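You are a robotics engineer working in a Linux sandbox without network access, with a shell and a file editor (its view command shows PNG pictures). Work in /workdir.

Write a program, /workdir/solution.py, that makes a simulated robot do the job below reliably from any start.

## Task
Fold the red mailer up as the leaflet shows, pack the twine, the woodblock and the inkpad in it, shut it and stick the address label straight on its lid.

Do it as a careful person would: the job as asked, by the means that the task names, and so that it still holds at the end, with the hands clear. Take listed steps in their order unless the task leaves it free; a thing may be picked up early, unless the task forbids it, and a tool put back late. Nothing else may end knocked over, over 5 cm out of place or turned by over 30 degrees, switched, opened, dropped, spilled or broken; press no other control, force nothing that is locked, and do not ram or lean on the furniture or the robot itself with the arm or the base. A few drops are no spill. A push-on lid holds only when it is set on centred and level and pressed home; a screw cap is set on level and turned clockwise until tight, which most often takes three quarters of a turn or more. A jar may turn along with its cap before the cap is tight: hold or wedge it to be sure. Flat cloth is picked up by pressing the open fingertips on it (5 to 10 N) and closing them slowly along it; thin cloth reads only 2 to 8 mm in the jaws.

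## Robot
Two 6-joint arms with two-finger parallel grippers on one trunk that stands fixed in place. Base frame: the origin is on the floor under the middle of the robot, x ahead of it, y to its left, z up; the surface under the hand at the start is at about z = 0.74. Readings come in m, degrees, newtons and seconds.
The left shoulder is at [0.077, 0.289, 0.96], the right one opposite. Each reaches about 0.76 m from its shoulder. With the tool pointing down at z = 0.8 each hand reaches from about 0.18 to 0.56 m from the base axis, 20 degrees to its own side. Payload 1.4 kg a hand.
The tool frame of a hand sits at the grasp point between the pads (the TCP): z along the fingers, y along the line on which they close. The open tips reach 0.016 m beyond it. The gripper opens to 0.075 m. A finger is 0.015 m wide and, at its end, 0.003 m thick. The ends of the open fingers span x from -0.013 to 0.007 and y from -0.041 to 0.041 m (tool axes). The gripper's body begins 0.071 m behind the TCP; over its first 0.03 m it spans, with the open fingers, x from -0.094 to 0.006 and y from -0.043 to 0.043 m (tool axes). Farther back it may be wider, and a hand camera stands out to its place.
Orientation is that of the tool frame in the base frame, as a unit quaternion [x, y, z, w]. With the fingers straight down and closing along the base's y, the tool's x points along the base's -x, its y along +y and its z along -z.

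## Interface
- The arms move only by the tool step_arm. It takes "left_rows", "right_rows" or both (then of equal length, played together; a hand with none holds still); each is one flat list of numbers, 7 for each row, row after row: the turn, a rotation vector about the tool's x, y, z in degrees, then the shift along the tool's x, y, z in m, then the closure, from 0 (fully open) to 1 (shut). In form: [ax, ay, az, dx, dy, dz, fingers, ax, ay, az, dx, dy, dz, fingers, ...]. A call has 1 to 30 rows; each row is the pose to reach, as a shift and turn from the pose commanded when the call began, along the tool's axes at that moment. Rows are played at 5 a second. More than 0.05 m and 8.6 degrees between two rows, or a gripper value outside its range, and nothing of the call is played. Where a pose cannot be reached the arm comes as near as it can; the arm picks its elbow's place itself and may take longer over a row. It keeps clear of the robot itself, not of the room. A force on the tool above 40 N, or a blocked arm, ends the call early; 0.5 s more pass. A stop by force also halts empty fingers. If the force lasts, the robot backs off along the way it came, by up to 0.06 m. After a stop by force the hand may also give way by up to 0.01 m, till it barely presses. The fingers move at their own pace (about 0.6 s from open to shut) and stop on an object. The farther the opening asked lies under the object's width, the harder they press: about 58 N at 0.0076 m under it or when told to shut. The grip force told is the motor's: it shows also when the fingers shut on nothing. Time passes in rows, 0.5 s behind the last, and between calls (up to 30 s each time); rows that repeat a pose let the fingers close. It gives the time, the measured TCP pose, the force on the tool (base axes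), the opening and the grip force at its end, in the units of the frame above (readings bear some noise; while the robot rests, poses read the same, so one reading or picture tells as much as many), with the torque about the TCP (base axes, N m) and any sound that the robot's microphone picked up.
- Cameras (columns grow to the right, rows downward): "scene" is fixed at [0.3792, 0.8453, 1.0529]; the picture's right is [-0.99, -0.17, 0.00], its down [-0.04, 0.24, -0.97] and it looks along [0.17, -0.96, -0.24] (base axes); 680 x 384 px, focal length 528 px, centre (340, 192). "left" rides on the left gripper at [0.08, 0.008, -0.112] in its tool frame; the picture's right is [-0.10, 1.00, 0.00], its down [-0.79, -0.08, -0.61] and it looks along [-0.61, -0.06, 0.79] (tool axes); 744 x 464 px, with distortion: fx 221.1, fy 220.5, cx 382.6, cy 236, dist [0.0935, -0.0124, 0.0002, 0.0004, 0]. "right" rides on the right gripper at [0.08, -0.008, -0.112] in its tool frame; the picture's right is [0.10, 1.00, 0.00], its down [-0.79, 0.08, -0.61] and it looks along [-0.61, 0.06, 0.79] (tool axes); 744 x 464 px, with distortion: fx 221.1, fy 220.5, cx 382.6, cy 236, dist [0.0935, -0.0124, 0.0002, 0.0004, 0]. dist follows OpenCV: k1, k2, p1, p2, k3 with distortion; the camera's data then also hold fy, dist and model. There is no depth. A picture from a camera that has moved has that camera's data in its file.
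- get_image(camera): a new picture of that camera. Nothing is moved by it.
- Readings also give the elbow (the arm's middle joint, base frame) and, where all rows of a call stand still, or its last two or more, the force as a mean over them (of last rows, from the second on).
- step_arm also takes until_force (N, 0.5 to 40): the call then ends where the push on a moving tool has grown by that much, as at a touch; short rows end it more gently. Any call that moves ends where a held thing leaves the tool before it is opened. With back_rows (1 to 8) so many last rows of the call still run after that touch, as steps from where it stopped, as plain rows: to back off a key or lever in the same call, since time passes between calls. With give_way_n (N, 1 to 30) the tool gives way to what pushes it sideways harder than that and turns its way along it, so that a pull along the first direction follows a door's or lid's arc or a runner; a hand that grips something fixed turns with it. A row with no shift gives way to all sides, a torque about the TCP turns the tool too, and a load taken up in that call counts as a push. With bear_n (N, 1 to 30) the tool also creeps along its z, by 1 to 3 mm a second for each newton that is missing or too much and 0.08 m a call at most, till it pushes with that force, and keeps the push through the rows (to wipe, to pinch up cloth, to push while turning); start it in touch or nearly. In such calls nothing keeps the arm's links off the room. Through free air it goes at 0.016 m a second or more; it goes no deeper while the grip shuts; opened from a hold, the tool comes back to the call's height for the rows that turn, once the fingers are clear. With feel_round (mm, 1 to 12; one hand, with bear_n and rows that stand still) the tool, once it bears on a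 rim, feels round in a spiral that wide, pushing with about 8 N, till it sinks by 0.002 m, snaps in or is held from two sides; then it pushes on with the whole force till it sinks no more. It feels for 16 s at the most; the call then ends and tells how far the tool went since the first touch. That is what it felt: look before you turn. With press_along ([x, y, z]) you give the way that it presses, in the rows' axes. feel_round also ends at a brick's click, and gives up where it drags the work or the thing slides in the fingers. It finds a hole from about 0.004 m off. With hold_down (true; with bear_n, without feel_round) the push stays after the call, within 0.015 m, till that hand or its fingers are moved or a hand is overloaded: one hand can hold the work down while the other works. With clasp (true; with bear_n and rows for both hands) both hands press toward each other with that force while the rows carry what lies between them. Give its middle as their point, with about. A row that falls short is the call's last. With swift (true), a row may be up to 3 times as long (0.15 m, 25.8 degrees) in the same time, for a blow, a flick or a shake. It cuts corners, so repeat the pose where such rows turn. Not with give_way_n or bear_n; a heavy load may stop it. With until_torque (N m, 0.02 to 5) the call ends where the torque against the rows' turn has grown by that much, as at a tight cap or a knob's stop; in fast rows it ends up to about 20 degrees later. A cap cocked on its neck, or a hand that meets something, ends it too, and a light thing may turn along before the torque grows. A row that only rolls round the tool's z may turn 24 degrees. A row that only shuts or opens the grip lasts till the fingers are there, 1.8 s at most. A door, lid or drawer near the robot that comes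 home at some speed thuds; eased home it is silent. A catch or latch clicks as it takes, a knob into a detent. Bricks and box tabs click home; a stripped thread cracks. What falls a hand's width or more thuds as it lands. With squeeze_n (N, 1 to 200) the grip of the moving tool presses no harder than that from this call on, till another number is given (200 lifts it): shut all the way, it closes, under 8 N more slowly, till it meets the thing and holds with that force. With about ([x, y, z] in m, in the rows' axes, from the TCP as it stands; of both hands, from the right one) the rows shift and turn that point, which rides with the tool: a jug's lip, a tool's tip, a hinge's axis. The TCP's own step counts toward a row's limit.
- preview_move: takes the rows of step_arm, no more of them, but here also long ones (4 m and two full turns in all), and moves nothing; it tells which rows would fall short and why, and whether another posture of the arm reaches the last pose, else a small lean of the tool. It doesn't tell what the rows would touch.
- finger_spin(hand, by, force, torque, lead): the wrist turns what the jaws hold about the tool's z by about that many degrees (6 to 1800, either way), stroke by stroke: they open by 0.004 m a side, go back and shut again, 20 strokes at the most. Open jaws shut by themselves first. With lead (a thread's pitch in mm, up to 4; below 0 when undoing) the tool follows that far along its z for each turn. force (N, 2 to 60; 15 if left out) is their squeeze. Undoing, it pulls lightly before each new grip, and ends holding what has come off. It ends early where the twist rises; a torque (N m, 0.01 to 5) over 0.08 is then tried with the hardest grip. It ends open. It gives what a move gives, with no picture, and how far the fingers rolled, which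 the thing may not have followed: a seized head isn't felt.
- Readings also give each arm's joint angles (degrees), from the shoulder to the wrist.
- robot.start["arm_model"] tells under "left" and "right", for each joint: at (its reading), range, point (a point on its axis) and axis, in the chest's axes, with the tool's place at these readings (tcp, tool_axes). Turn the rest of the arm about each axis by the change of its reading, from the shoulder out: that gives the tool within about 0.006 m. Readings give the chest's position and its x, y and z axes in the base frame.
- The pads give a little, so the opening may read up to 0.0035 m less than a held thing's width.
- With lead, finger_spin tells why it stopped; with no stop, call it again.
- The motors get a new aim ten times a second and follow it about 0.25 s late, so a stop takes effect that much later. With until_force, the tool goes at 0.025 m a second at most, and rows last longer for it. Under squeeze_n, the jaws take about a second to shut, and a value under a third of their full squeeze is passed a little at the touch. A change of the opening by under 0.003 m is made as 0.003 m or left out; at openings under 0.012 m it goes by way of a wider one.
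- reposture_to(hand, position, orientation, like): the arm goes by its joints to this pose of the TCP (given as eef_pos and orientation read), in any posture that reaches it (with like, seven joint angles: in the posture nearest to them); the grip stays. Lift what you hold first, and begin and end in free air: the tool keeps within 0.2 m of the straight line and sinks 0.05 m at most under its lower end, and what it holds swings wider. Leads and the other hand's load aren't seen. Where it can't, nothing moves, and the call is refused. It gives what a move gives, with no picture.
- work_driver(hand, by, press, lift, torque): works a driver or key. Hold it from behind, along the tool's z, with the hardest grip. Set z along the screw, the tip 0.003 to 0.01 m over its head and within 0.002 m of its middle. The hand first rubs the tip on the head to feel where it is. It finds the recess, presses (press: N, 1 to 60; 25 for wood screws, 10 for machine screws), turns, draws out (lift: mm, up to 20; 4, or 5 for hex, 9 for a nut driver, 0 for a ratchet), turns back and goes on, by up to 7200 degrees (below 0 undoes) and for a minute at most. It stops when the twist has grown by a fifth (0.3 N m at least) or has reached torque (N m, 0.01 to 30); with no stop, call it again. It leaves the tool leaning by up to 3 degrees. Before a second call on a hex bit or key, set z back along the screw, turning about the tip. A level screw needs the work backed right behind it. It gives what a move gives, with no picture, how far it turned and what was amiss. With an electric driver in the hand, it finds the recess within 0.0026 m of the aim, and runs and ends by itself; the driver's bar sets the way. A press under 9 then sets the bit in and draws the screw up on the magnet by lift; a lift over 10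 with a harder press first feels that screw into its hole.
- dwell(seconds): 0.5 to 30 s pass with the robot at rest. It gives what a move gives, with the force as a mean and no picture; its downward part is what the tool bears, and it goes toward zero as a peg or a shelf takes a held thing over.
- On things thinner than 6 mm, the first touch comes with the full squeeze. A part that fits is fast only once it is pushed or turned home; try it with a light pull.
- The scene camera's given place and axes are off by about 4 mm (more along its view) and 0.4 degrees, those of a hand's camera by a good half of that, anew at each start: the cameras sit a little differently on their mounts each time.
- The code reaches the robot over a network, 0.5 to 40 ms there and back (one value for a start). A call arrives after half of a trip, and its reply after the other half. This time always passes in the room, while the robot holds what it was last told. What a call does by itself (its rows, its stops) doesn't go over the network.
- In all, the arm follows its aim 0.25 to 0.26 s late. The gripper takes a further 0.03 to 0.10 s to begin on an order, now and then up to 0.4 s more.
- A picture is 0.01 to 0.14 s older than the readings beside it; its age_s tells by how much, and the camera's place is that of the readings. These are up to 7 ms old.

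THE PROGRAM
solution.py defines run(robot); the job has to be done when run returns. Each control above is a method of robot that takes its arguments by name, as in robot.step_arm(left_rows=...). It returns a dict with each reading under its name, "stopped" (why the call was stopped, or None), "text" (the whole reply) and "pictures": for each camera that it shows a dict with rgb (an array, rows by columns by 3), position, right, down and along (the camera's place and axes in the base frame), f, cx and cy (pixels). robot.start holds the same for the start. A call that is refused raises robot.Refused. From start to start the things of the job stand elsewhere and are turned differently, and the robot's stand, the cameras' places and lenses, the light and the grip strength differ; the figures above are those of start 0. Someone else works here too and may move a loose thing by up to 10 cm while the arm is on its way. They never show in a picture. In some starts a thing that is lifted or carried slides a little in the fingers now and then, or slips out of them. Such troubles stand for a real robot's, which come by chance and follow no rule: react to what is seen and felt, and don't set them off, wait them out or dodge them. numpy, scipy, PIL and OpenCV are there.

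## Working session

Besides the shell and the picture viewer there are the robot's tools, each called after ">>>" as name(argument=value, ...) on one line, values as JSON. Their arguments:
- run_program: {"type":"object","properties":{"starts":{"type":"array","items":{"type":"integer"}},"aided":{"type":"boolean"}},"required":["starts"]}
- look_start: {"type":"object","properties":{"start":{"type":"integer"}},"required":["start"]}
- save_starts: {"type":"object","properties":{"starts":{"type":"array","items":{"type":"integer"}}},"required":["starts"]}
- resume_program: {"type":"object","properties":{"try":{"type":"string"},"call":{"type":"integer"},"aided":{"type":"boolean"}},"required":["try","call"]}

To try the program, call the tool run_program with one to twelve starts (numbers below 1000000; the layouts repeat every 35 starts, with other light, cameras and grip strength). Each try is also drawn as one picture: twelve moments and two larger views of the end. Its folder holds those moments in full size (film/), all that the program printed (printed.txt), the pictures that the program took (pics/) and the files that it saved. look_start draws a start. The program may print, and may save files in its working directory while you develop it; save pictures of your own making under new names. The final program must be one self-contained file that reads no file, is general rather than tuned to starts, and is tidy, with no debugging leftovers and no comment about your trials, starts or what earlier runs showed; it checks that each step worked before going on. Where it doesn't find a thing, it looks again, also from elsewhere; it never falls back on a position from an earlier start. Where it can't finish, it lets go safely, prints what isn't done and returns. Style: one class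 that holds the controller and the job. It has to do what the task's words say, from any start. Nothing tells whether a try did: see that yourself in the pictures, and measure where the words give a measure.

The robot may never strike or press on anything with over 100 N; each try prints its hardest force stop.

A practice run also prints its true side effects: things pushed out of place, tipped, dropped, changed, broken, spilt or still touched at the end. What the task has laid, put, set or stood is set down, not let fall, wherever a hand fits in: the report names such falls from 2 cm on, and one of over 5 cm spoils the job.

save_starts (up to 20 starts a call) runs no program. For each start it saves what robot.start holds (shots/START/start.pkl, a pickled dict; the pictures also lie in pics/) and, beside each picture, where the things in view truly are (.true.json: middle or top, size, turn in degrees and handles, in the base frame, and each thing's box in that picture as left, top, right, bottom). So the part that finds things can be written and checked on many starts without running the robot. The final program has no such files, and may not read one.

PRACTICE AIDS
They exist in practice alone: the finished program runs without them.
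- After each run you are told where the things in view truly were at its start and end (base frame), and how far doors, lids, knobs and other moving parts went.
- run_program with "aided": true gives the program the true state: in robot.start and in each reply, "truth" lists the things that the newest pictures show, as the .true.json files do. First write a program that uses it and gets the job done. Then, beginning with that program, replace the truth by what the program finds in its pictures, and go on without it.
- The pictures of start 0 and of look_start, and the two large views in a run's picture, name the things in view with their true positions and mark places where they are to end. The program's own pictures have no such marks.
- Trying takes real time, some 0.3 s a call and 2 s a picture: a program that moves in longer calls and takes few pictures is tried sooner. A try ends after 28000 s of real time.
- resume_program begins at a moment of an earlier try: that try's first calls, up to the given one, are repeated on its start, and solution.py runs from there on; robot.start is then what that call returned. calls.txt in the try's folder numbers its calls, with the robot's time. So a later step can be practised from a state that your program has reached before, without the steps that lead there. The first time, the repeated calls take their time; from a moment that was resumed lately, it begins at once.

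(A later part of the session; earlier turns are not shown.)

```bash
cd /workdir; cat src/00_head.py src/01_model.py src/02_state.py
```

```text
import re
from contextlib import suppress
from itertools import product

import cv2
import numpy as np
from numpy.linalg import norm
from scipy.linalg import block_diag
from scipy.spatial.transform import Rotation

HANDS = LEFT, RIGHT = "left", "right"
SIDE = {"left": 1.0, "right": -1.0}
OTHER = {"left": "right", "right": "left"}
DOWN = np.diag([-1.0, 1.0, -1.0])
UP = np.array([0.0, 0.0, 1.0])
TABLE = 0.74
OPEN = 0.075
TIP = np.array([0.0, 0.0, 0.0155])

# Arm: joint ranges (degrees), joint stiffness (N m a degree) and link lengths (m).
Q_LOW = np.array([-148.0, -88.0, 2.0, -88.0, 2.0, -118.0])
Q_HIGH = np.array([173.0, 118.0, 175.0, 88.0, 178.0, 118.0])
STIFFNESS = np.radians([250.0, 330.0, 270.0, 20.0, 18.0, 12.0])
SLACK = np.array([0.03, 0.03, 0.03, 0.1, 0.1, 0.1])
FLEX = 0.12
JOINT_LEVER = np.array([0.45, 0.4, 0.4, 0.25, 0.2, 0.2])
SHOULDER, UPPER, FORE, FORE_OFF, WRIST, HAND, HAND_OFF = 0.0202, 0.264, 0.2448, 0.06, 0.0735, 0.1668, 0.044


def rot(axis, degrees):
    """Rotation matrix about "x", "y", "z" or a given unit vector."""
    if isinstance(axis, str):
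        axis = np.eye(3)["xyz".index(axis)]
    return cv2.Rodrigues(np.radians(degrees) * np.asarray(axis, float))[0]


def pose(p=(0.0, 0.0, 0.0), R=None):
    T = np.eye(4)
    T[:3, 3] = p
    if R is not None:
        T[:3, :3] = R
    return T


def inv(T):
    return pose(-T[:3, :3].T @ T[:3, 3], T[:3, :3].T)


def apply(T, points):
    return np.asarray(points, float) @ T[:3, :3].T + T[:3, 3]


def raised(T, height):
    return pose(height * UP) @ T


def cos_sin(degrees):
    return np.array([np.cos(np.radians(degrees)), np.sin(np.radians(degrees))])


def turn_of(R):
    """Rotation vector in degrees."""
    return Rotation.from_matrix(R[:3, :3]).as_rotvec(degrees=True)


def turned(vector):
    """Rotation matrix of a rotation vector in degrees."""
    return cv2.Rodrigues(np.radians(np.asarray(vector, float)))[0]


def unit(v):
    v = np.asarray(v, float)
    return v / norm(v, axis=-1, keepdims=True)


def wrap(degrees, period=360.0):
    return (degrees + period / 2) % period - period / 2


def blend(A, B, t):
    return pose(A[:3, 3] + t * (B[:3, 3] - A[:3, 3]), A[:3, :3] @ turned(t * turn_of(inv(A) @ B)))


def arm_base(hand):
    return np.array([0.06, 0.3 * SIDE[hand], 0.96])


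def arm_chain(hand, q):
    """Points on the six joint axes, the axes, and the tool's pose."""
    s = SIDE[hand]
    R = rot("z", -s * q[0])
    points, axes = [arm_base(hand)], [-s * UP]
    for link, angle in (([SHOULDER, 0, 0], q[1]), ([0, 0, UPPER], q[2]), ([-FORE_OFF, 0, FORE], q[3])):
        points.append(points[-1] + R @ link)
        axes.append(R[:, 1])
        R = R @ rot("y", angle)
    points += [points[-1] + WRIST * R[:, 2]] * 2
    axes.append(-s * R[:, 0])
    R = R @ rot("x", -s * (q[4] - 90))
    axes.append(-s * R[:, 2])
    R = R @ rot("z", -s * q[5])
    return np.array(points), np.array(axes), pose(points[-1] + R @ [HAND_OFF, 0, HAND], R)


def arm_angles(hand, T):
    """Joint angles for a tool pose, and how many degrees they stay inside their ranges."""
    s = SIDE[hand]
    wrist = apply(T, [-HAND_OFF, 0, -HAND]) - arm_base(hand)
    heading = np.degrees(np.arctan2(wrist[1], wrist[0]))
    R = rot("z", -heading) @ T[:3, :3]
    pitch = np.degrees(np.arctan2(R[0, 2], R[2, 2])) % 360
    swing = np.degrees(np.arcsin(np.clip(-R[1, 2], -1, 1)))
    roll = np.degrees(np.arctan2(R[1, 0], R[1, 1]))
    out = np.hypot(*wrist[:2]) - SHOULDER - WRIST * np.sin(np.radians(pitch))
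    up = wrist[2] - WRIST * np.cos(np.radians(pitch))
    fore = np.hypot(FORE, FORE_OFF)
    cosine = (out ** 2 + up ** 2 - UPPER ** 2 - fore ** 2) / (2 * UPPER * fore)
    bend = np.arccos(np.clip(cosine, -1, 1))
    lift = np.degrees(np.arctan2(out, up) - np.arctan2(fore * np.sin(bend), UPPER + fore * np.cos(bend)))
    elbow = np.degrees(bend + np.arctan2(FORE_OFF, FORE))
    q = np.array([-s * heading, lift, elbow, pitch - lift - elbow, 90 - s * swing, -s * roll])
    margin = min((q - Q_LOW).min(), (Q_HIGH - q).min(), np.degrees(bend) - 12 - 100 * max(cosine - 1, 0))
    return q, margin


def within_reach(hand, T):
    """A tool pose, turned a little about the fingertips if a joint would be at its limit."""
    for _ in range(16):
        if arm_angles(hand, T)[1] > 1:
            return T
        T = max((T @ pose(TIP, rot(axis, step)) @ pose(-TIP) for axis in "xyz" for step in (-1.5, 1.5)),
                key=lambda near: arm_angles(hand, near)[1])
    raise Trouble(f"the {hand} arm cannot reach that far")


def hand_axes(heading, lean=0.0, tilt=0.0):
    """Tool orientation. The gripper's bulge faces the heading; lean swings the fingertips toward the heading,
    tilt swings them to its left."""
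    return rot("z", heading) @ rot("x", tilt) @ rot("y", -lean) @ DOWN


def hand_balls(gap):
    """Balls (x, y, z, radius in tool axes) that cover fingers, gripper body and camera."""
    balls = [(x, side * (gap * 500 + r / 2), z, r) for side in (-1, 1) for x, z, r in
             ((0, 8, 7), (-5, -8, 11), (-5, -28, 13), (-24, -28, 13), (-6, -54, 17), (-30, -54, 17), (-55, -56, 16),
              (-80, -64, 16))]
    balls += [(x, y, -80, 17) for x in (-8, -32, -56, -80) for y in (-29, 0, 29)]
    balls += [(-44, 0, z, 32) for z in (-105, -135, -165, -195)] + [(-85, 0, -100, 20)]
    balls += [(x, 0, -122, 10) for x in (0, 20, 40, 60)] + [(85, 0, -120, 17)]
    return np.array(balls) / 1000


def arm_balls(hand, tip, gap):
    """Balls that cover a hand with its fingertips at a pose, its wrist and its forearm."""
    tool = tip @ pose(-TIP)
    points, axes, _ = arm_chain(hand, arm_angles(hand, tool)[0])
    balls = hand_balls(gap)
    out = SIDE[hand] * axes[4]
    wrist = [(*(points[4] + 0.06 * out), 0.038), (*((points[3] + points[4]) / 2 + 0.04 * out), 0.035)]
    wrist += [(*(points[3] + t * (points[2] - points[3])), 0.042) for t in (0, 0.2, 0.4, 0.6)]
    return np.r_[np.c_[apply(tool, balls[:, :3]), balls[:, 3]], wrist]


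def block_gap(balls, frame, half):
    """Distance from each ball to a block with the given half sizes."""
    beyond = np.abs(apply(inv(frame), balls[..., :3])) - half
    return norm(beyond.clip(0), axis=-1) + beyond.max(-1).clip(None, 0) - balls[..., 3]


def ball_gap(a, b):
    return (norm(a[..., None, :3] - b[:, :3], axis=-1) - b[:, 3]).min(-1) - a[..., 3]


TRUNK = (pose([0.055, 0, 0.848]), np.array([0.115, 0.5, 0.033]))


CARD = 0.003


def mailer_panels():
    """The flat blank in mm (x to the right, y toward the lid): parent, a point on the crease, its axis, outline."""
    def both(half):
        return half + [(-x, y) for x, y in half[::-1]]

    ear = [(85, 59), (135, 60), (137.1, 63), (137.1, 96.5), (112.5, 110.4), (85, 112.2)]
    panels = {
        "base": (None, (0, 0), (1, 0), both([(88, -56.5), (88, 56.5)])),
        "front": ("base", (0, -56.5), (-1, 0), both([(85, -114), (85, -56.5)])),
        "back": ("base", (0, 56.5), (1, 0), both([(85, 56.5), (85, 114)])),
        "lid": ("back", (0, 114), (1, 0), both([(77, 114), (77, 224)])),
        "tuck": ("lid", (0, 224), (1, 0), both([(72, 224), (72, 255), (69.5, 265), (62, 272.3), (52, 275)])),
    }
    sided = {
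        "front ear": ("front", 84.8, [(x, -y) for x, y in ear[::-1]]),
        "back ear": ("back", 84.8, ear),
        "outer": ("base", 88.2, [(88, -57.8), (146.2, -57.8), (146.2, 57.8), (88, 57.8)]),
        "top": ("{} outer", 146.2, [(146.2, -53.5), (153, -53.5), (153, 53.5), (146.2, 53.5)]),
        "inner": ("{} top", 153, [(153, -53.5), (209, -50.5), (209, 50.5), (153, 53.5)]),
        "wing": ("lid", 77, [(77, 116.5), (90, 121), (100, 128.2), (110, 139.2), (118, 150.5), (125.9, 164.5),
                             (125.9, 200.5), (77, 217.5)]),
    }
    for side, s in (("left", -1), ("right", 1)):
        for name, (parent, x, outline) in sided.items():
            panels[f"{side} {name}"] = (parent.format(side), (s * x, 0), (0, -s),
                                        [(s * u, v) for u, v in outline[::s]])
    return {name: (parent, np.array([*at, 0]) / 1000, np.array([*axis, 0.0]), np.array(outline) / 1000)
            for name, (parent, at, axis, outline) in panels.items()}


PANELS = mailer_panels()
CREASES = list(PANELS)[1:]


def lineage(name):
    """A panel and the panels that carry it, without the base."""
    return [] if name == "base" else [name] + lineage(PANELS[name][0])


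def panel_frames(box, angles):
    """For each panel, the pose that takes flat blank coordinates to the room."""
    frames = {"base": box}
    for name in CREASES:
        parent, at, axis, _ = PANELS[name]
        R = rot(axis, angles.get(name, 0.0))
        frames[name] = frames[parent] @ pose(at - R @ at, R)
    return frames


def outline_normals(outline):
    step = np.roll(outline, -1, 0) - outline
    return unit(np.c_[step[:, 1], -step[:, 0]])


def beyond_outline(outline, points):
    """How far plane points lie outside a convex outline (below 0: inside)."""
    normals = outline_normals(outline)
    return (points[..., :2] @ normals.T - (outline * normals).sum(1)).max(-1)


def panel_gap(balls, name, frame):
    local = apply(inv(frame), balls[..., :3])
    return np.hypot(beyond_outline(PANELS[name][3], local).clip(0), local[..., 2]) - balls[..., 3] - CARD / 2


def blank_gap(box, points):
    """How far points lie outside the flat blank, seen from above."""
    local = apply(inv(box), points)
    return np.min([beyond_outline(panel[3], local) for panel in PANELS.values()], axis=0)


def edge_samples(spacing=0.005):
    """Points along the panels' edges: panel, place, outward normal, whether the edge is a cut one."""
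    samples = []
    for name, (_, _, _, outline) in PANELS.items():
        for a, b, n in zip(outline, np.roll(outline, -1, 0), outline_normals(outline)):
            count = int(norm(b - a) / spacing)
            for t in (np.arange(count) + 0.5) / max(count, 1):
                p = a + t * (b - a)
                notch = name == "front" and abs(p[0]) < 0.013 and n[1] < -0.9
                tab = abs(p[0]) > 0.2085 and 0.016 < abs(p[1]) < 0.044
                joined = any(beyond_outline(PANELS[o][3], p + 0.0008 * n) < 0 for o in PANELS if o != name)
                if not (notch or tab):
                    samples.append((name, [*p, 0], [*n, 0], not joined))
    slot = [((80, y), (1, 0)) for y in (22, 27, 32, 37)] + [((85.3, y), (-1, 0)) for y in (22, 27, 32, 37)]
    for p, n in slot + [((82.6, 18), (0, 1)), ((82.6, 41.5), (0, -1))]:
        samples += [("base", [a * p[0] / 1000, b * p[1] / 1000, 0], [a * n[0], b * n[1], 0], True)
                    for a in (-1, 1) for b in (-1, 1)]
    return [np.array(column) for column in zip(*samples)]


EDGE_PANEL, EDGE_POINT, EDGE_NORMAL, EDGE_CUT = edge_samples()
EDGE_INDEX = np.array([list(PANELS).index(name) for name in EDGE_PANEL])


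def first_hit(frames, eye, points):
    """Along the rays from the eye through points: the nearest panel's index and its distance (1 at the point)."""
    nearest, index = np.full(points.shape[:-1], np.inf), np.full(points.shape[:-1], -1)
    for i, (name, T) in enumerate(frames.items()):
        start, way = apply(inv(T), eye), (points - eye) @ T[:3, :3]
        for face in (-CARD / 2, CARD / 2):
            t = (face - start[2]) / np.where(np.abs(way[..., 2]) < 1e-9, 1e-9, way[..., 2])
            hit = (t > 0) & (t < nearest) & (beyond_outline(PANELS[name][3], start + t[..., None] * way) < 1e-4)
            nearest[hit], index[hit] = t[hit], i
    return index, nearest


def project(view, points):
    """Pixels of room points; NaN for points that the camera cannot see."""
    local = apply(inv(view["pose"]), points)
    flat = local[..., :2] / np.where(local[..., 2:] > 0.01, local[..., 2:], np.nan)
    r2 = (flat ** 2).sum(-1, keepdims=True)
    k1, k2, p1, p2, k3 = view["dist"]
    gain = np.where(r2 < 4.5, 1 + r2 * (k1 + r2 * (k2 + r2 * k3)), np.nan)
    skew = np.array([p2, p1])
    return (flat * (gain + 2 * (flat @ skew)[..., None]) + r2 * skew) * view["focal"] + view["centre"]


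def rays(view, pixels):
    K = np.array([[view["focal"][0], 0, view["centre"][0]], [0, view["focal"][1], view["centre"][1]], [0, 0, 1]])
    pixels = np.asarray(pixels, float)
    flat = cv2.undistortPointsIter(pixels.reshape(-1, 1, 2), K, view["dist"], None, None, (3, 30, 1e-6))[:, 0]
    return (np.c_[flat, np.ones(len(flat))] @ view["pose"][:3, :3].T).reshape(*pixels.shape[:-1], 3)


def on_level(view, pixels, z):
    """Where the rays through pixels meet the level plane at height z."""
    eye, way = view["pose"][:3, 3], rays(view, pixels)
    return eye + way * (z - eye[2]) / np.minimum(way[..., 2:], -1e-3)


def sample(image, pixels):
    """Image values at pixels given as a 2-D grid; 0 outside the picture."""
    pixels = np.nan_to_num(pixels, nan=-9).clip(-9, 9999).astype(np.float32)
    return cv2.remap(image, pixels[..., 0], pixels[..., 1], cv2.INTER_LINEAR)


def make_view(picture, balance):
    rgb = cv2.GaussianBlur(picture["rgb"] * np.float32(balance), (0, 0), 0.6)
    R = Rotation.from_matrix(np.c_[picture["right"], picture["down"], picture["along"]]).as_matrix()
    return {"rgb": rgb, "pose": pose(picture["position"], R), "centre": np.array([picture["cx"], picture["cy"]]) - 0.5,
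            "focal": np.array([picture["f"], picture.get("fy", picture["f"])]),
            "dist": np.asarray(picture.get("dist", np.zeros(5)), float)}


def redness(rgb):
    """About 0.45 on the card and under 0.2 on wood, paper and the robot."""
    return (rgb[..., 0] - rgb[..., 1]) / (rgb[..., 0] + rgb[..., 1] + 12)


def is_card(rgb):
    return (redness(rgb) > 0.27) & (rgb[..., 2] > 0.66 * rgb[..., 1] - 4)


# The estimate: errors of each arm, of the scene camera, the mailer's pose and its creases (degrees and mm).
# An arm has joint offsets, camera turn and shift, base turn and shift, shoulder length and joint sag.
ARM_SPREAD = np.array([1, 1, 1, 3, 3, 3] + [0.25] * 3 + [2.5] * 3 + [0.4, 0.6, 0.01] + [9, 4, 4] + [2] + [0.05, 0.1, 0.2])
ARM_USUAL = np.array([0] * 12 + [0, -0.8, 0] + [0] * 4 + [0.05, 0.05, 0.42])
PART = {"left": slice(0, 22), "right": slice(22, 44), "scene": slice(44, 50), "box": slice(50, 56)}
CREASE_AT = {name: 56 + i for i, name in enumerate(CREASES)}
LINK_MASS = np.array([1.3, 0.9, 0.45, 0.4, 0.7])


def camera_mount(hand):
    s = SIDE[hand]
    axes = np.array([[-0.0975 * s, 0.9952, 0], [-0.787, -0.0771 * s, -0.6121], [-0.6092, -0.0597 * s, 0.7908]])
    return pose([0.0795, 0.0078 * s, -0.112], Rotation.from_matrix(axes.T).as_matrix())


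def true_tool(hand, errors, q):
    """Where the tool really is when the motors read the angles q."""
    points, axes, T = arm_chain(hand, q)
    centres = np.r_[(points[1:5] + points[2:6]) / 2, [apply(T, [-HAND_OFF, 0, -0.09])]]
    q = q + errors[:6]
    for j in (1, 2, 3):
        lever = LINK_MASS[j - 1:] @ (centres[j - 1:] - points[j])
        q[j] += errors[18 + j] * 9.81 * (lever[0] * axes[j, 1] - lever[1] * axes[j, 0])
    shift = (errors[15:18] + errors[18] * unit(points[1] - points[0])) / 1000
    return pose(points[0] + shift, turned(errors[12:15])) @ pose(-points[0]) @ arm_chain(hand, q)[2]


class Trouble(Exception):
    """A step of the job could not be done."""
```

```bash
cd /workdir; cat src/03_things.py src/04_table.py src/05_plan.py
```

```text
def oblong(width, depth, y=0.0):
    return (np.array([(-1, -1), (1, -1), (1, 1), (-1, 1)]) * [width / 2, depth / 2] + [0, y]) / 1000


def oval(width, depth, turn=0.0):
    return cos_sin(np.arange(0, 360, 20)).T * [width, depth] / 2000 @ rot("z", turn)[:2, :2].T


# What the things look like: height, colour around them, colour of their sides, and the shapes on top.
WOOD, SLATE, RED = (215, 175, 128), (62, 65, 72), (130, 40, 35)
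LABEL = [(oblong(60, 80), (242, 242, 242)), (oblong(42, 14, -25), (150, 150, 150))]
THINGS = {
    "twine": (0.018, WOOD, (140, 95, 25), [(oval(47, 47), (245, 230, 215)), (oval(8.5, 8.5), (70, 65, 60))]),
    "woodblock": (0.018, WOOD, (115, 82, 50), [(oblong(50, 36), (250, 222, 170)), (oval(40, 10, 22), (135, 148, 100))]),
    "inkpad": (0.018, WOOD, (50, 70, 55), [(oblong(33, 33), (75, 135, 105))]),
    "label": (0.075, SLATE, SLATE, [(oblong(80, 70, 40), SLATE), *LABEL]),
    "stuck label": (0.0, WOOD, WOOD, LABEL),
}

# The goods: width between the fingers, turns at which they can be gripped, slot in the mailer (mm).
GOODS = {
    "twine": (0.047, range(0, 360, 20), (19, 25)),
    "woodblock": (0.036, (0, 180), (-30, -3)),
    "inkpad": (0.034, (0, 90, 180, 270), (23, -22)),
}


def placed(place, z=TABLE):
    """The level frame at a place (x, y, yaw)."""
    return pose([place[0], place[1], z], rot("z", place[2]))


def place_of(T):
    return np.array([*T[:2, 3], np.degrees(np.arctan2(T[1, 0], T[0, 0]))])


def ground_grid(centre, half, step, z):
    """Points of a level square; columns run along x and rows along y."""
    run = np.arange(-round(half / step), round(half / step) + 1) * step
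    x, y = np.meshgrid(centre[0] + run, centre[1] + run)
    return np.stack([x, y, np.full_like(x, z)], -1)


def paint(image, corners, colour):
    cv2.fillConvexPoly(image, cv2.convexHull((np.clip(corners, -3e4, 3e4) * 16).astype(np.int32)), colour, 8, 4)


def stencil(shapes, half, step, ground):
    """A small picture of convex shapes (outline, colour), laid out like a ground grid."""
    size = 2 * round(half / step) + 1
    image = np.full((4 * size, 4 * size, len(ground)), ground, np.float32)
    for outline, colour in shapes:
        paint(image, outline / step * 4 + 2 * size - 0.5, colour)
    return cv2.resize(image, (size, size), interpolation=cv2.INTER_AREA)


def disc(radius):
    return cv2.getStructuringElement(cv2.MORPH_ELLIPSE, (2 * round(radius) + 1,) * 2)


def blur(image, sigma):
    return cv2.GaussianBlur(image, (0, 0), sigma)


def yellowness(rgb):
    return (rgb[..., 1] - rgb[..., 2]) / (rgb[..., 1] + rgb[..., 2] + 12)


def is_wood(rgb, darkest=95):
    return (np.abs(yellowness(rgb) - 0.19) < 0.115) & (np.abs(redness(rgb) - 0.1) < 0.1) & (rgb[..., 0] > darkest)


def is_paper(rgb):
    return (rgb.min(-1) > 120) & (rgb.min(-1) > 0.8 * rgb.max(-1))


def robot_mask(rgb):
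    """1 on and around large dark grey patches, such as the arms."""
    grey = (rgb.max(-1) < 125) & (yellowness(rgb) < 0.08) & (redness(rgb) < 0.22)
    return cv2.dilate(cv2.erode(grey.astype(np.uint8), disc(2)), disc(7))


def card_evidence(rgb):
    """1 where the card shows, -1 where the table shows, about 0 where something else may hide the card."""
    return is_card(rgb).astype(np.float32) - np.maximum(is_wood(rgb, 25), (rgb[..., 1] > 120) * np.float32(0.3))


def straighten(view):
    """Evidence for the card's inner and its deeper red outer face, in small pictures without the lens's distortion,
    with their focal length and centre."""
    focal, centre = (350, (225, 128)) if view["camera"] == "scene" else (110, (160, 110))
    x, y = np.meshgrid(*(np.arange(-c, c + 1) / focal for c in centre))
    rgb = sample(view["rgb"], project(view, apply(view["pose"], np.stack([x, y, np.ones_like(x)], -1))))
    outside = is_card(rgb) * ((redness(rgb) - 0.475) * 10).clip(-0.5, 0.5)
    return (card_evidence(rgb) - outside.clip(0), card_evidence(rgb) + outside.clip(None, 0)), focal, centre


def overlap(view, frames):
    """The card evidence of a picture, summed over the model's silhouette."""
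    evidence, focal, centre = view["straight"]
    mask = np.zeros(evidence[0].shape, np.uint8)
    seen = {name: inv(view["pose"]) @ frame for name, frame in frames.items()}
    faces = [(PANELS[name][3] @ T[:3, :2].T + T[:3, 3], T[:3, 2] @ T[:3, 3] > 0) for name, T in seen.items()]
    for corners, outside in sorted(faces, key=lambda face: (face[1], -norm(face[0].mean(0)))):
        ahead = corners[:, 2] > 0.01
        if not ahead.all():
            cuts = [a + (b - a) * (0.01 - a[2]) / (b[2] - a[2]) for a in corners[ahead] for b in corners[~ahead]]
            corners = np.array([*corners[ahead], *cuts])
        if len(corners):
            paint(mask, corners[:, :2] / corners[:, 2:] * focal + centre, 1 + int(outside))
    return float(evidence[0][mask == 1].sum() + evidence[1][mask == 2].sum())


def card_to_wood(rgb):
    """A picture with the card in the table's colour, so that a thing looks the same on either."""
    return np.where(is_card(rgb)[..., None], (rgb[..., :1] * np.float32(WOOD) / 165).clip(0, 255), rgb)


def tones(rgb):
    """Brightness and hue, such that exposure and colour cast only add a constant."""
    return np.log(rgb + 40) @ np.float32([[1 / 3, 2.5, 0], [1 / 3, -2.5, 1.5], [1 / 3, 0, -1.5]])


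def match_thing(view, name, centre, half, step, yaws, level, boxed):
    """The best likeness (up to 1) of a thing in a picture within a square, and its place."""
    height, around, side, shapes = THINGS[name]
    eye, outline = view["pose"][:3, 3], shapes[0][0]
    foot = (eye[:2] - centre[:2]) * height / (eye[2] - level)
    rim = 0.01
    size = norm(outline, axis=1).max() + rim
    grid = ground_grid(centre, half + size, step, level + height)
    rgb = sample(view["rgb"], project(view, grid))
    rgb, around = (rgb, RED) if boxed else (card_to_wood(rgb), around)
    seen = tones(blur(rgb, 0.0015 / step))
    best = -1.0, None
    for yaw in yaws:
        top = [(shape @ rot("z", yaw)[:2, :2].T, colour) for shape, colour in shapes]
        body = np.r_[top[0][0], top[0][0] + foot]
        cover = stencil([(body, 1)], size, step, (0,))
        light = 1 - 0.6 * (name in GOODS) * blur(cover, 0.006 / step) * (1 - cover)
        model = tones(blur(stencil([(body, side)] + top, size, step, around) * light[..., None], 0.0015 / step))
        mask = cv2.dilate(stencil([(shape, 1) for shape, _ in top], size, step, (0,)).round(), disc(rim / step))
        mean, square = (cv2.filter2D(image, -1, mask / mask.sum()) for image in (seen, (seen ** 2).sum(-1)))
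        model = (model - model[mask > 0].mean(0)) * mask[..., None]
        shared = sum(cv2.filter2D(seen[..., k], -1, model[..., k] / mask.sum()) for k in range(3))
        edge = slice(len(mask) // 2, -(len(mask) // 2))
        likeness = (2 * shared / (square - (mean ** 2).sum(-1) + (model ** 2).sum() / mask.sum()))[edge, edge]
        spot = np.unravel_index(likeness.argmax(), likeness.shape)
        if likeness[spot] > best[0]:
            best = float(likeness[spot]), np.array([*grid[edge, edge][spot][:2], yaw])
    return best


def find_thing(view, name, centre, half, level=TABLE, boxed=False):
    """Search a picture for a thing, coarsely and then finely. Gives the likeness and the place."""
    yaws, step = {"twine": ([0], 0.003), "woodblock": (range(0, 180, 20), 0.0025),
                  "inkpad": (range(0, 90, 15), 0.003)}.get(name, (range(0, 360, 15), 0.006))
    _, place = match_thing(view, name, centre, half, step, yaws, level, boxed)
    for turns, half, step in (((-12, -8, -4, 0, 4, 8, 12), 2 * step, step / 2), ((-2, -1, 0, 1, 2), step, step / 4)):
        turns = place[2] + np.array(turns if len(yaws) > 1 else yaws)
        likeness, place = match_thing(view, name, place, half, step, turns, level, boxed)
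    return likeness, place


def find_blank(views):
    """The flat blank's place, and the share of its area that speaks for it."""
    step, reach = 0.006, 0.31
    grid = ground_grid((0.45, 0.0), 0.6, step, TABLE + CARD)
    evidence = np.mean([card_evidence(sample(view["rgb"], project(view, grid))) for view in views], 0)
    best = -1.0, None
    for yaw in range(-180, 180, 5):
        turn = rot("z", yaw)[:2, :2]
        card = stencil([(panel[3] @ turn.T, 1) for panel in PANELS.values()], reach, step, (0,))
        share = cv2.filter2D(evidence, -1, (2 * card - cv2.dilate(card, disc(5))) / card.sum(), borderType=0)
        spot = np.unravel_index(share.argmax(), share.shape)
        if share[spot] > best[0]:
            best = float(share[spot]), np.array([*grid[spot][:2], yaw])
    return best


MAP_STEP = 0.005
MAP = ground_grid((0.5, -0.1), 0.65, MAP_STEP, TABLE)


def map_distance(mask):
    """For each cell of the map, how far away the marked cells are (below 0 among them)."""
    outside, inside = (cv2.distanceTransform(m.astype(np.uint8), cv2.DIST_L2, 5) for m in (~mask, mask))
    return (MAP_STEP * (outside - inside)).clip(-1, 1)


def map_value(layer, points):
    cells = np.rint((np.asarray(points)[..., :2] - MAP[0, 0, :2]) / MAP_STEP).astype(int).clip(0, len(MAP) - 1)
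    return layer[cells[..., 1], cells[..., 0]]


def map_table(views, inside, known):
    """Maps of how far each spot is from the table's edge, from anything lying on it, and from anything tall.

    inside: points that are surely on the table; known: cells under things that are kept track of elsewhere."""
    pictures = np.array([sample(view["rgb"], project(view, MAP)) for view in views])
    wood, card, seen = is_wood(pictures), is_card(pictures), pictures.max(-1) > 85
    warmth = np.log((pictures[..., 1] - pictures[..., 2]).clip(0) + 15)
    best = -np.inf, None
    for turn in np.arange(-60, 60.1, 2):
        total, edges = 0, []
        for normal in (cos_sin(turn), cos_sin(turn - 90)):
            shift = np.rint(2.4 * normal[::-1]).astype(int)
            inner, outer = (lambda a, s=s: np.roll(a, s * shift, (1, 2)) for s in (-1, 1))
            valid = inner(wood) & outer(seen & ~card)
            drop = ((inner(warmth) - outer(warmth)).clip(-0.3, 0.3) * valid).sum(0) / (valid.sum(0) + 1.5)
            depth = MAP[..., :2] @ normal - (inside @ normal).min()
            near = (depth > -0.35) & (depth < -0.01)
            votes = np.bincount((-depth[near] / 0.01).astype(int), drop[near])
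            total += votes.max()
            edges.append(depth + 0.01 * (votes.argmax() + 0.5))
        if total > best[0]:
            best = total, np.min(edges, 0)
    edge = best[1]
    covered = (wood.sum(0) < 0.15 * seen.sum(0)) & (edge > 0.02) & ~known
    tall = covered & (is_paper(pictures).sum(0) > 0.3 * seen.sum(0))
    low, tall = (cv2.morphologyEx(m.astype(np.uint8), cv2.MORPH_OPEN, disc(5)) > 0 for m in (covered, tall))
    return {"edge": edge, "low": map_distance(low), "tall": map_distance(tall)}


# Poses from which the left hand's camera gauges its arm: shift from the middle of the work, heading, lean, tilt.
GAUGING = [(0, 0.07, 0.12, -60, 15, 0), (0.05, 0.19, 0.1, -100, 15, -10), (-0.02, 0.16, 0.11, -80, 40, 10),
           (0.1, 0.05, 0.06, -40, 35, 0), (0.05, 0, 0.05, 0, 15, -20), (-0.07, 0.06, 0.045, -30, -8, 0),
           (0, 0.02, 0.045, -110, 20, 25), (-0.01, 0.12, 0.1, -10, 0, 15)]

# How the right hand sweeps an ear in: the ear's angle, the fingertips' place (mm), heading, lean and tilt.
EAR_STROKES = {
    "back": [(-55, (114, 106, 30), 104, 31, 54), (20, (123, 51, 29), 92, 31, 53), (50, (112, 34, 23), 87, 36, 53),
             (85, (92, 23, 22), 84, 39, 52), (115, (72, 25, 20), 84, 39, 52), (140, (58, 34, 19), 82, 41, 52),
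             (162, (51, 46, 19), 79, 45, 52)],
    "front": [(-55, (113, -102, 32), 122, 37, 21), (20, (123, -45, 32), 122, 37, 21), (50, (112, -28, 32), 122, 37, 21),
              (85, (92, -20, 32), 122, 37, 21), (115, (73, -20, 32), 128, 35, 20), (140, (59, -24, 31), 136, 32, 17),
              (162, (51, -34, 31), 142, 30, 16)],
}

# How a wing and the tuck flap are folded: angle, the finger's distance from the crease (mm), and gap (mm) or force (N).
WING_STROKE = (0, 41, 0), (30, 41, 22), (60, 39, 48), (90, 35, 56), (115, 31, 46), (140, 28, 32)
TUCK_STROKE = (0, 43, 1), (15, 43, 4), (45, 43, 5), (75, 42, 6), (105, 39, 6), (125, 37, 7), (140, 36, 7)

# Ways into the label's free end, by their turn from its length: the frame at the edge, and the length ahead of it.
LABEL_EDGES = {swing: (pose([0.03 * np.sign(swing), y, 0], rot("z", swing)), length)
               for swing, y, length in ((0, -0.04, 0.08), (90, -0.031, 0.06), (-90, -0.031, 0.06))}

# The sites where the mailer is worked on: the best place, the hands' most awkward poses there (point in mm,
# heading, lean, tilt), the outline that lies on the table and the points that need the table under them.
SIDE_POSES = [((228, -25, 8), 90, 10, 45)] + [stroke[k][1:] for stroke in EAR_STROKES.values() for k in (0, 2, 6)]
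FLAT = EDGE_POINT[EDGE_CUT][::4]
FLAPS = FLAT[np.abs(FLAT[:, 1]) < 0.058]
CORNERS = [(-88, -50), (88, -50), (-88, 56), (88, 56)]
SITES = {
    "walls": ((0.43, -0.03, 6),
              {RIGHT: [((30, -135, 8), 0, 0, 45), ((22, -135, 8), 0, 0, 45), ((30, -72, 4), 0, 12, -25)],
               LEFT: [((0, 288, 8), 0, 0, -48), ((0, 25, 197), 0, 16, -10), ((0, 228, 167), 0, 0, -40),
                      ((22, 15, 20), 0, 0, -36), ((-69, -59, 62), 0, 27, -2)]},
              FLAT, [(30, -125), (-35, 282), (0, 285), (-70, -56), (-70, 56)]),
    RIGHT: ((0.44, 0.0, -80), {RIGHT: SIDE_POSES, LEFT: [((-50, -56, 23), 0, 27, 0)]}, FLAPS, CORNERS),
    LEFT: ((0.44, -0.04, -100),
           {RIGHT: [((85, 0, 6), 90, 30, 0)],
            LEFT: [((-x, y, z), 180 - heading, lean, -tilt) for (x, y, z), heading, lean, tilt in SIDE_POSES]},
           FLAPS.clip(None, 0.09), CORNERS),
    "lid": ((0.42, 0.0, -105), {RIGHT: [((132, 83, 168), 180, 60, 9), ((0, -25, 90), 180, 25, -40)],
                                LEFT: [((-120, 72, 130), 180, -60, -6), ((24, -55, 102), 90, 18, 0),
                                       ((18, -36, 88), 90, 36, 0), ((24, -28, 10), 90, 18, 0), ((-55, -15, 76), 180, -60, -72)]},
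            FLAPS.clip(-0.09, 0.09), CORNERS),
}

# Spots on the flat blank (mm) that fingertips may bear on to slide it, and the point that it is turned about.
BLANK_SPOTS = [(s * x, y, 2) for s in (-1, 1) for x, y in
               ((185, 0), (117, 0), (108, -80), (108, 80), (98, 180), (50, -85), (45, 248), (45, 170), (50, 0), (50, 85))]
HUB = np.array([0.0, 0.055, 0.0])
```

```bash
cd /workdir; cat src/10_core.py
```

```text
class Job:
    def __init__(self, robot):
        self.robot = robot
        self.now = robot.start
        self.cmd = {hand: self.read(hand) for hand in HANDS}
        self.gap = dict.fromkeys(HANDS, OPEN)
        self.mirror = 1
        self.blocks = {"trunk": TRUNK}
        self.things, self.sites, self.seated = {}, {}, {}
        self.map = dict.fromkeys(("edge", "low", "tall"), np.ones(MAP.shape[:2]))
        self.balance = {}
        self.x = np.r_[ARM_USUAL, ARM_USUAL, np.zeros(12 + len(CREASES))]
        self.cov = np.diag(np.r_[ARM_SPREAD, ARM_SPREAD, [0.4] * 3, [4, 4, 8], [0.1] * (6 + len(CREASES))] ** 2)

    # ------------------------------------------------------------------ moving

    def read(self, hand):
        return pose(self.now[f"{hand}_eef_pos"], Rotation.from_quat(self.now[f"{hand}_orientation"]).as_matrix())

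    def real(self, hand, reading):
        """The fingertips' real pose for a tool pose as the motors have it."""
        return true_tool(hand, self.x[PART[hand]], arm_angles(hand, reading)[0]) @ pose(TIP)

    def as_read(self, hand, tip):
        """The tool pose that the motors must have for the fingertips to be at a real pose."""
        reading = tip @ pose(-TIP)
        for _ in range(3):
            q = arm_angles(hand, reading)[0]
            reading = tip @ pose(-TIP) @ inv(true_tool(hand, self.x[PART[hand]], q)) @ arm_chain(hand, q)[2]
        return reading

    def tip(self, hand):
        return self.real(hand, self.read(hand))

    def aim(self, hand):
        return self.real(hand, self.cmd[hand])

    def pushing(self, hand, tip, force, point=None):
        """Where to aim the fingertips so that the soft joints leave them at a pose, pushing with a force."""
        q = arm_angles(hand, self.as_read(hand, tip))[0]
        points, axes, _ = arm_chain(hand, q)
        torques = (axes * np.cross((tip[:3, 3] if point is None else point) - points, force)).sum(1)
        return self.real(hand, arm_chain(hand, q + torques / STIFFNESS)[2])

    def ahead(self, hand, tip):
        """Where to aim the fingertips so that they get to a pose if they trail their aim as they do now."""
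        lag = self.aim(hand)[:3, 3] - self.tip(hand)[:3, 3]
        return pose(lag * min(1.0, 0.022 / (norm(lag) + 1e-9))) @ tip

    def margin(self, hand, tip):
        return arm_angles(hand, self.as_read(hand, tip))[1]

    def legs(self, hand, stations, speed):
        """For stations (fingertip poses, or pairs of pose and gap), the motor pose, the gap and the rows needed."""
        legs, last, gap = [], self.cmd[hand], self.gap[hand]
        for station in stations:
            tip, gap = station if isinstance(station, tuple) else (station, gap)
            goal = last if tip is None else within_reach(hand, self.as_read(hand, tip))
            step, last = inv(last) @ goal, goal
            legs.append((goal, gap, int(max(norm(step[:3, 3]) * 5 / speed, norm(turn_of(step)) / 8.3)) + 1))
        return legs

    def rows_to(self, hand, legs):
        rows = [(self.cmd[hand], self.gap[hand])]
        for goal, new_gap, count in legs:
            last, gap = rows[-1]
            rows += [(blend(last, goal, t), gap + t * (new_gap - gap)) for t in np.arange(1, count + 1) / count]
        return rows[1:]

    def play(self, paths, speed=0.24, carrying=False, in_step=False):
        """Move hands through their stations together. Returns whether all of it was played."""
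        legs = {hand: self.legs(hand, stations, speed) for hand, stations in paths.items()}
        if in_step:
            legs = {hand: [(*own[:2], max(own[2], other[2])) for own, other in zip(legs[hand], legs[OTHER[hand]])]
                    for hand in HANDS}
        rows = {hand: self.rows_to(hand, own) for hand, own in legs.items()}
        length = max(map(len, rows.values()))
        rows = {hand: own + own[-1:] * (length - len(own)) for hand, own in rows.items()}
        for first in range(0, length, 30):
            flat, begin = {}, dict(self.cmd)
            for hand, own in rows.items():
                steps = [(inv(begin[hand]) @ T, gap) for T, gap in own[first:first + 30]]
                flat[f"{hand}_rows"] = [float(v) for D, gap in steps
                                        for v in (*turn_of(D), *D[:3, 3], np.clip(1 - gap / OPEN, 0, 1))]
                self.cmd[hand], self.gap[hand] = own[first:first + 30][-1]
            self.now = self.robot.step_arm(**flat)
            if self.now["stopped"] or "out of reach" in self.now["text"]:
                self.reset_aims()
                row = re.search(r"in row (\d+).*left the tool", self.now["text"])
                if carrying or not row:
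                    return False
                # Card that gives way between the fingers ends a call too; both hands then take up their aims again.
                rest = {hand: rows[hand][min(first + int(row[1]), length) - 1:] if hand in rows
                        else [(begin[hand], self.gap[hand])] for hand in HANDS}
                return self.play({hand: [(self.real(hand, T), gap) for T, gap in rest[hand]] for hand in HANDS})
        return True

    def reset_aims(self):
        """After a stop, aim each arm at where it has come to rest, so that its aim is known again."""
        for hand in HANDS:
            self.cmd[hand] = self.read(hand)
            position, orientation, like = (list(self.now[f"{hand}_{key}"]) for key in ("eef_pos", "orientation", "joint angles"))
            with suppress(self.robot.Refused):
                reply = self.robot.reposture_to(hand=hand, position=position, orientation=orientation, like=like)
                self.now = dict(reply, text=self.now["text"] + reply["text"])

    def move(self, hand, *stations, **options):
        return self.play({hand: stations}, **options)

    def fingers(self, hand, gap, **options):
        self.move(hand, (None, gap), None, **options)

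    def wait(self, seconds):
        self.now = self.robot.dwell(seconds=seconds)

    def settle(self, hand, tip):
        """Make up for what the joints fall short of a pose in free air."""
        for _ in range(3):
            miss = inv(self.tip(hand)) @ tip
            if norm(miss[:3, 3]) < 0.0025 and norm(turn_of(miss)) < 1.5:
                break
            self.move(hand, self.aim(hand) @ blend(np.eye(4), miss, 0.8))

    def room_gaps(self, balls):
        """For each fixed obstacle, its distance from each ball."""
        gaps = {name: block_gap(balls, *block) for name, block in self.blocks.items()}
        gaps["tall"] = map_value(self.map["tall"], balls) - balls[..., 3] + 0.3 * (balls[..., 2] - TABLE)
        return gaps

    def gaps(self, hand, balls):
        """For each obstacle, its distance from each of an arm's balls."""
        other = OTHER[hand]
        gaps = self.room_gaps(balls)
        gaps.update({name: block_gap(balls, placed(self.things[name]), [*THINGS[name][3][0][0].max(0), 0.018])
                     for name in GOODS if name in self.things})
        gaps.update({name: panel_gap(balls, name, T) for name, T in panel_frames(self.box(), self.angles()).items()})
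        gaps["arm"] = ball_gap(balls, arm_balls(other, self.tip(other), self.gap[other]))
        gaps["table"] = balls[..., 2] - balls[..., 3] - TABLE
        return gaps

    def clearance(self, hand, tips, gap, but=(), load=(-0.03, 0.0)):
        """For each pose, the arm's least distance from an obstacle. load: how far ahead a held ball is, its radius."""
        balls = np.array([[*arm_balls(hand, tip, gap), [*apply(tip, [0, 0, load[0]]), load[1]]] for tip in tips])
        return np.min([gaps for name, gaps in self.gaps(hand, balls).items() if name not in but], axis=0).min(1)

    def ease(self, hand, tips, gap, but=()):
        """How much room each of some poses leaves, to obstacles and (2 mm for a degree) to the joints' limits."""
        return np.minimum(self.clearance(hand, tips, gap, but), [0.002 * self.margin(hand, tip) for tip in tips])

    def route(self, hand, goal, gap, **options):
        """Fingertip poses along a short way to a goal that keeps clear of all that is known."""
        ends = [self.aim(hand), goal]
        first, last = (arm_angles(hand, self.as_read(hand, T))[0] for T in ends)
        at_ends = self.clearance(hand, ends, gap, **options)

        def tips_at(postures):
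            return np.array([true_tool(hand, self.x[PART[hand]], q) @ pose(TIP) for q in postures])

        def trace(*knots):
            tips = tips_at(a + t * (b - a) for a, b in zip(knots, knots[1:])
                           for t in np.linspace(0, 1, int(np.abs((b - a) * JOINT_LEVER).sum() / 2) + 2)[1:])
            needed = np.min([np.minimum(c + 0.15 * norm(tips[:, :3, 3] - T[:3, 3], axis=1), 0.025)
                             for c, T in zip(at_ends, ends)], axis=0)
            return tips if (self.clearance(hand, tips, gap, **options) > needed - 0.003).all() else None

        rng = np.random.default_rng(0)
        ways = [[first, last]]
        for spread in np.linspace(0.03, 1, 700):
            shares = np.sort(rng.uniform(-0.2, 1.2, rng.integers(1, 3))).clip(0, 1)
            vias = [first + t * (last - first) + spread * rng.normal([0, -20, 0, 0, 0, 0], 25) for t in shares]
            ways.append([first, *np.clip(vias, Q_LOW + [9, 9, 30, 9, 9, 9], Q_HIGH - 9), last])
        for knots in sorted(ways, key=lambda way: norm(np.diff(way, axis=0) * JOINT_LEVER, axis=1).sum()):
            vias = tips_at(knots[1:-1])
            if not len(vias) or self.clearance(hand, vias, gap, **options).min() > min(*at_ends, 0.025):
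                tips = trace(*knots)
                if tips is not None:
                    return [*tips[1:-1:2], goal]
        raise Trouble(f"there is no free way for the {hand} hand")

    def go(self, hand, goal, gap=0.0):
        """Travel through free air."""
        for _ in range(3):
            if self.move(hand, *[(tip, gap) for tip in self.route(hand, goal, max(gap, self.gap[hand]))]):
                return
        raise Trouble(f"the {hand} hand is held up on its way")

    def park(self, *hands):
        """Take hands out of the way, to where their cameras overlook the table."""
        for hand in hands:
            self.go(hand, pose([0.29, 0.34 * SIDE[hand], 0.94], hand_axes(-55 * SIDE[hand], 15)))

    def let_go(self, hand, gap, back=0.05):
        """Stop pushing, open the fingers and draw them straight back."""
        self.move(hand, (self.tip(hand), gap), None, self.tip(hand) @ pose([0, 0, -back]), speed=0.12)

    def lift(self, *hands, height=0.025):
        self.play({hand: [raised(self.tip(hand), height)] for hand in hands})

    def press(self, hand, tip, force=18.0):
        """Set the shut fingertips on the card and bear down on it."""
        self.go(hand, raised(tip, 0.012))
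        self.settle(hand, raised(tip, 0.012))
        self.move(hand, raised(tip, -0.002), None, self.pushing(hand, tip, -force * UP), speed=0.05)

    # ------------------------------------------------------------------ seeing

    def view(self, camera, picture=None):
        picture = picture or self.robot.get_image(camera=camera)["pictures"][camera]
        if camera not in self.balance:
            view = make_view(picture, 1)
            rgb = sample(view["rgb"], project(view, ground_grid((0.48, -0.05), 0.25, 0.01, TABLE)))
            ratio = WOOD / np.median(np.r_[rgb[is_wood(rgb) & (rgb[..., 0] < 250)], [WOOD]], axis=0)
            self.balance[camera] = ratio / ratio[0]
        view = make_view(picture, self.balance[camera])
        view.update(camera=camera, given=view["pose"], slack=np.full(6, 0.01), robot=robot_mask(view["rgb"]))
        if camera in HANDS:
            view["q"] = arm_angles(camera, self.read(camera))[0]
            view["lag"] = arm_angles(camera, self.cmd[camera])[0] - view["q"]
            view["slack"] = SLACK + 0.1 * np.abs(view["lag"])
        view["pose"] = self.camera_pose(view, self.x)
        view["straight"] = straighten(view)
        return view

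    @staticmethod
    def camera_pose(view, x):
        e = x[PART[view["camera"]]]
        if view["camera"] == "scene":
            return view["given"] @ pose(e[3:] / 1000, turned(e[:3]))
        mount = camera_mount(view["camera"]) @ pose(e[9:12] / 1000, turned(e[6:9]))
        return true_tool(view["camera"], e, view["q"] - FLEX * view["lag"]) @ mount

    def box(self, x=None):
        """The mailer's frame: the middle of its base, halfway through the card."""
        e = (self.x if x is None else x)[PART["box"]]
        return pose(e[3:] / 1000, turned([e[0], e[1], 0]) @ rot("z", e[2]))

    def angles(self, x=None):
        return dict(zip(CREASES, (self.x if x is None else x)[56:]))

    def forget(self, index, spread, value=None):
        self.cov[index, :] = self.cov[:, index] = 0
        self.cov[index, index] = spread ** 2
        if value is not None:
            self.x[index] = value

    def expect(self, crease, angle, spread):
        self.forget(CREASE_AT[crease], spread, angle)

    def box_moved(self, mm, degrees, place=None):
        """Widen the doubt about where the mailer lies, around a new place (x, y, yaw) if one is given."""
        if place is not None:
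            self.x[PART["box"]] = 0, 0, place[2], 1000 * place[0], 1000 * place[1], 1000 * (TABLE + CARD / 2)
        for index, spread in zip(range(50, 56), (0.05, 0.05, degrees, mm, mm, 0.1)):
            self.forget(index, spread)

    def find_edges(self, view, frames, reach):
        """Match the model's outline with the picture. Gives samples, their room points, found pixels, normals."""
        eye = view["pose"][:3, 3]
        T = np.array([frames[name] for name in EDGE_PANEL])
        middle = np.einsum("nij,nj->ni", T[:, :3, :3], EDGE_POINT) + T[:, :3, 3]
        out, face = np.einsum("nij,nj->ni", T[:, :3, :3], EDGE_NORMAL), T[:, :3, 2]
        along = np.cross(face, out)
        aside = unit(np.cross(along, middle - eye))
        aside *= np.sign((aside * out).sum(1))[:, None]
        facing = np.sign(((eye - middle) * face).sum(1))
        points = middle + face * CARD / 2 * np.where(EDGE_CUT, facing, np.sign((aside * face).sum(1)))[:, None]
        pixel = norm(points - eye, axis=1) / view["focal"][0]
        hits, depths = first_hit(frames, eye, points + aside * pixel[:, None] * np.array([-1.5, 1.5, 3.5])[:, None, None])
        cut_shows = EDGE_CUT & (-facing * (aside * face).sum(1) * CARD > pixel) & (depths[1] > 0.97)
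        inner_faces = np.array([apply(inv(frame), eye)[2] > 0 for frame in frames.values()] + [False])
        deeper = (facing < 0) & inner_faces[hits[2]]
        clear = (hits[0] == EDGE_INDEX) & ((hits[1:] < 0).all(0) | cut_shows | deeper | EDGE_CUT & (hits == 0).all(0))
        at = project(view, points)
        tangent = unit(project(view, points + 0.001 * along) - at)
        normal = np.c_[tangent[:, 1], -tangent[:, 0]]
        normal *= np.sign(((project(view, points + 0.001 * aside) - at) * normal).sum(1))[:, None]
        steps = np.arange(-reach - 2, reach + 2.01, 0.5)
        across = at[:, None] + steps[:, None] * normal[:, None]
        strip = sample(view["rgb"], across)
        level = strip[..., 0] - np.where(deeper, 2.4, 1.25)[:, None] * strip[..., 1]
        ends = is_card(strip)[:, :-8] & (level[:, 7:-1] < 0.62 * level[:, :-8]) & (strip[:, 8:, 0] > 0)
        before, fall, after = (level[:, k:k - 8] - level[:, k + 2:k - 6] for k in (2, 3, 4))
        peaks = ends & (fall > 5) & (fall >= before) & (fall > after) & (sample(view["robot"], across)[:, 8:] == 0)
        best = np.arange(len(at)), (peaks * fall / (1 + (steps[4:-4] / reach) ** 2)).argmax(1)
        good = clear & peaks[best]
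        shift = steps[best[1] + 4] + 0.25 * (after - before)[best] / np.maximum((2 * fall - before - after)[best], 1e-6)
        return np.flatnonzero(good), points[good], (at + shift[:, None] * normal)[good], normal[good]

    def edge_equations(self, view, x, reach):
        """Misses of the model's outline in a picture (pixels), and how they change with the estimate."""
        view["pose"] = camera = self.camera_pose(view, x)
        frames = panel_frames(self.box(x), self.angles(x))
        found, points, pixels, normals = self.find_edges(view, frames, reach)
        at = project(view, points)
        slope = np.stack([((project(view, points + 1e-4 * d) - at) * normals).sum(1) / 1e-4 for d in np.eye(3)], 1)
        J = np.zeros((len(found), len(x)))
        part = PART[view["camera"]]
        for k in range(part.start, part.stop):
            nudged = self.camera_pose(view, x + 0.01 * (np.arange(len(x)) == k))
            J[:, k] = ((apply(camera @ inv(nudged), points) - points) * slope).sum(1) / 0.01
        J[:, 50:53] = np.radians(np.cross(points - frames["base"][:3, 3], slope))
        J[:, 53:56] = slope / 1000
        for name in CREASES:
            _, hinge, axis, _ = PANELS[name]
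            carried = np.isin(EDGE_PANEL[found], [n for n in CREASES if name in lineage(n)])
            swing = np.cross(frames[name][:3, :3] @ axis, points - apply(frames[name], hinge))
            J[:, CREASE_AT[name]] = carried * np.radians((swing * slope).sum(1))
        trust = np.where(EDGE_CUT[found], 1.0, 0.5)
        return np.nan_to_num(((pixels - at) * normals).sum(1) * trust), np.nan_to_num(J * trust[:, None])

    def fit(self, views, reach=12):
        """Update the estimate with pictures of the mailer. Returns how many edge points agree with it.

        Each picture has six more unknowns of its own, for how the arm's joints give at that moment."""
        size, parts = len(self.x), [PART[view["camera"]].start + np.arange(6) for view in views]
        prior = np.linalg.inv(block_diag(self.cov, *(np.diag(view["slack"] ** 2) for view in views)))
        known = np.r_[self.x, np.zeros(6 * len(views))]
        mixes = np.array([np.eye(size, len(known))] * len(views))
        for i, part in enumerate(parts):
            mixes[i, part, size + 6 * i + np.arange(6)] = 1
        x = known.copy()
        for span in [r for r in (32, 32, 20, 12, 12, 7, 4, 3, 3) if r <= reach]:
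            equations = [self.edge_equations(view, mix @ x, span) for view, mix in zip(views, mixes)]
            misses = np.concatenate([miss for miss, _ in equations])
            J = np.concatenate([slopes @ mix for (_, slopes), mix in zip(equations, mixes)])
            weights = 1 / (max(0.6, span / 5) ** 2 + misses ** 2) / 4
            information = prior + J.T @ (weights[:, None] * J)
            x += np.linalg.solve(information, J.T @ (weights * misses) + prior @ (known - x))
        self.x, self.cov = x[:size], np.linalg.inv(information)[:size, :size]
        self.fitted = x[size:], misses  # dev
        for view, mix in zip(views, mixes):
            view["pose"] = self.camera_pose(view, mix @ x)
        return int((np.abs(misses) < 1).sum())

    def likeness(self, views, x):
        frames = panel_frames(self.box(x), self.angles(x))
        return sum(overlap(view, frames) for view in views)

    def climb(self, views, x, ranges, rounds):
        """Search some entries of an estimate (index: lowest and highest value) for the silhouette that fits best."""
        rng, index = np.random.default_rng(0), list(ranges)
        low, high = np.reshape(list(ranges.values()), (-1, 2)).T
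        best = self.likeness(views, x)
        for size in np.geomspace(0.5, 0.015, rounds * len(index)):
            trial = x.copy()
            step = size * (high - low) * rng.normal(size=len(index)) * rng.random(len(index)) ** 2
            trial[index] = np.clip(x[index] + step, low, high)
            score = self.likeness(views, trial)
            if score > best + 3:
                x, best = trial, score
        return x, best

    def look(self, *cameras, scan=()):
        """Take pictures and update the estimate: first by the silhouette, which finds a mailer that was moved and
        the creases to scan (name, lowest and highest angle), then by the edges."""
        views = [self.view(camera) for camera in cameras or HANDS]
        steady = [view for view in views if view["slack"].max() < 0.45] or views
        creases = {CREASE_AT[crease]: limits for crease, *limits in scan}
        x, best = self.climb(steady, self.x, creases, 60)
        shifts = {index: (x[index] - far, x[index] + far) for index, far in ((52, 35), (53, 110), (54, 110))}
        moved, score = self.climb(steady, x, {**creases, **shifts}, 150)
        self.gain = score - best  # dev
        if 10 < np.abs(moved - x)[52:55] @ [3, 1, 1] < (score - best - 100) / 12:
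            x = moved
            self.box_moved(4, 2, place_of(self.box(x)))
        for crease in set(CREASES) - set(self.flat_panels()):
            self.cov[CREASE_AT[crease], CREASE_AT[crease]] += 1 if abs(self.angles()[crease]) < 5 else 9
        for crease, _, _ in scan:
            self.expect(crease, x[CREASE_AT[crease]], 4)
        self.fit(views)
        return views

    def at(self, point, heading=0.0, lean=0.0, tilt=0.0, frame=None):
        """A fingertip pose from mailer coordinates in mm, mirrored left to right if the work is."""
        if self.mirror < 0:
            heading, tilt = 180 - heading, -tilt
        frame = self.box() if frame is None else frame
        return frame @ pose(np.multiply(point, [self.mirror, 1, 1]) / 1000, hand_axes(heading, lean, tilt))

    def lid(self, angle=None):
        """The lid's frame, now or at an angle: the middle of its crease, z along the lid, y out of its outer face."""
        angles = self.angles() if angle is None else {"back": 90, "lid": angle}
        return panel_frames(self.box(), angles)["lid"] @ pose([0, 0.114, 0], rot("x", -90))

    def way(self, vector):
        """A direction or force from mailer axes, mirrored likewise."""
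        return self.box()[:3, :3] @ np.multiply(vector, [self.mirror, 1, 1])
```

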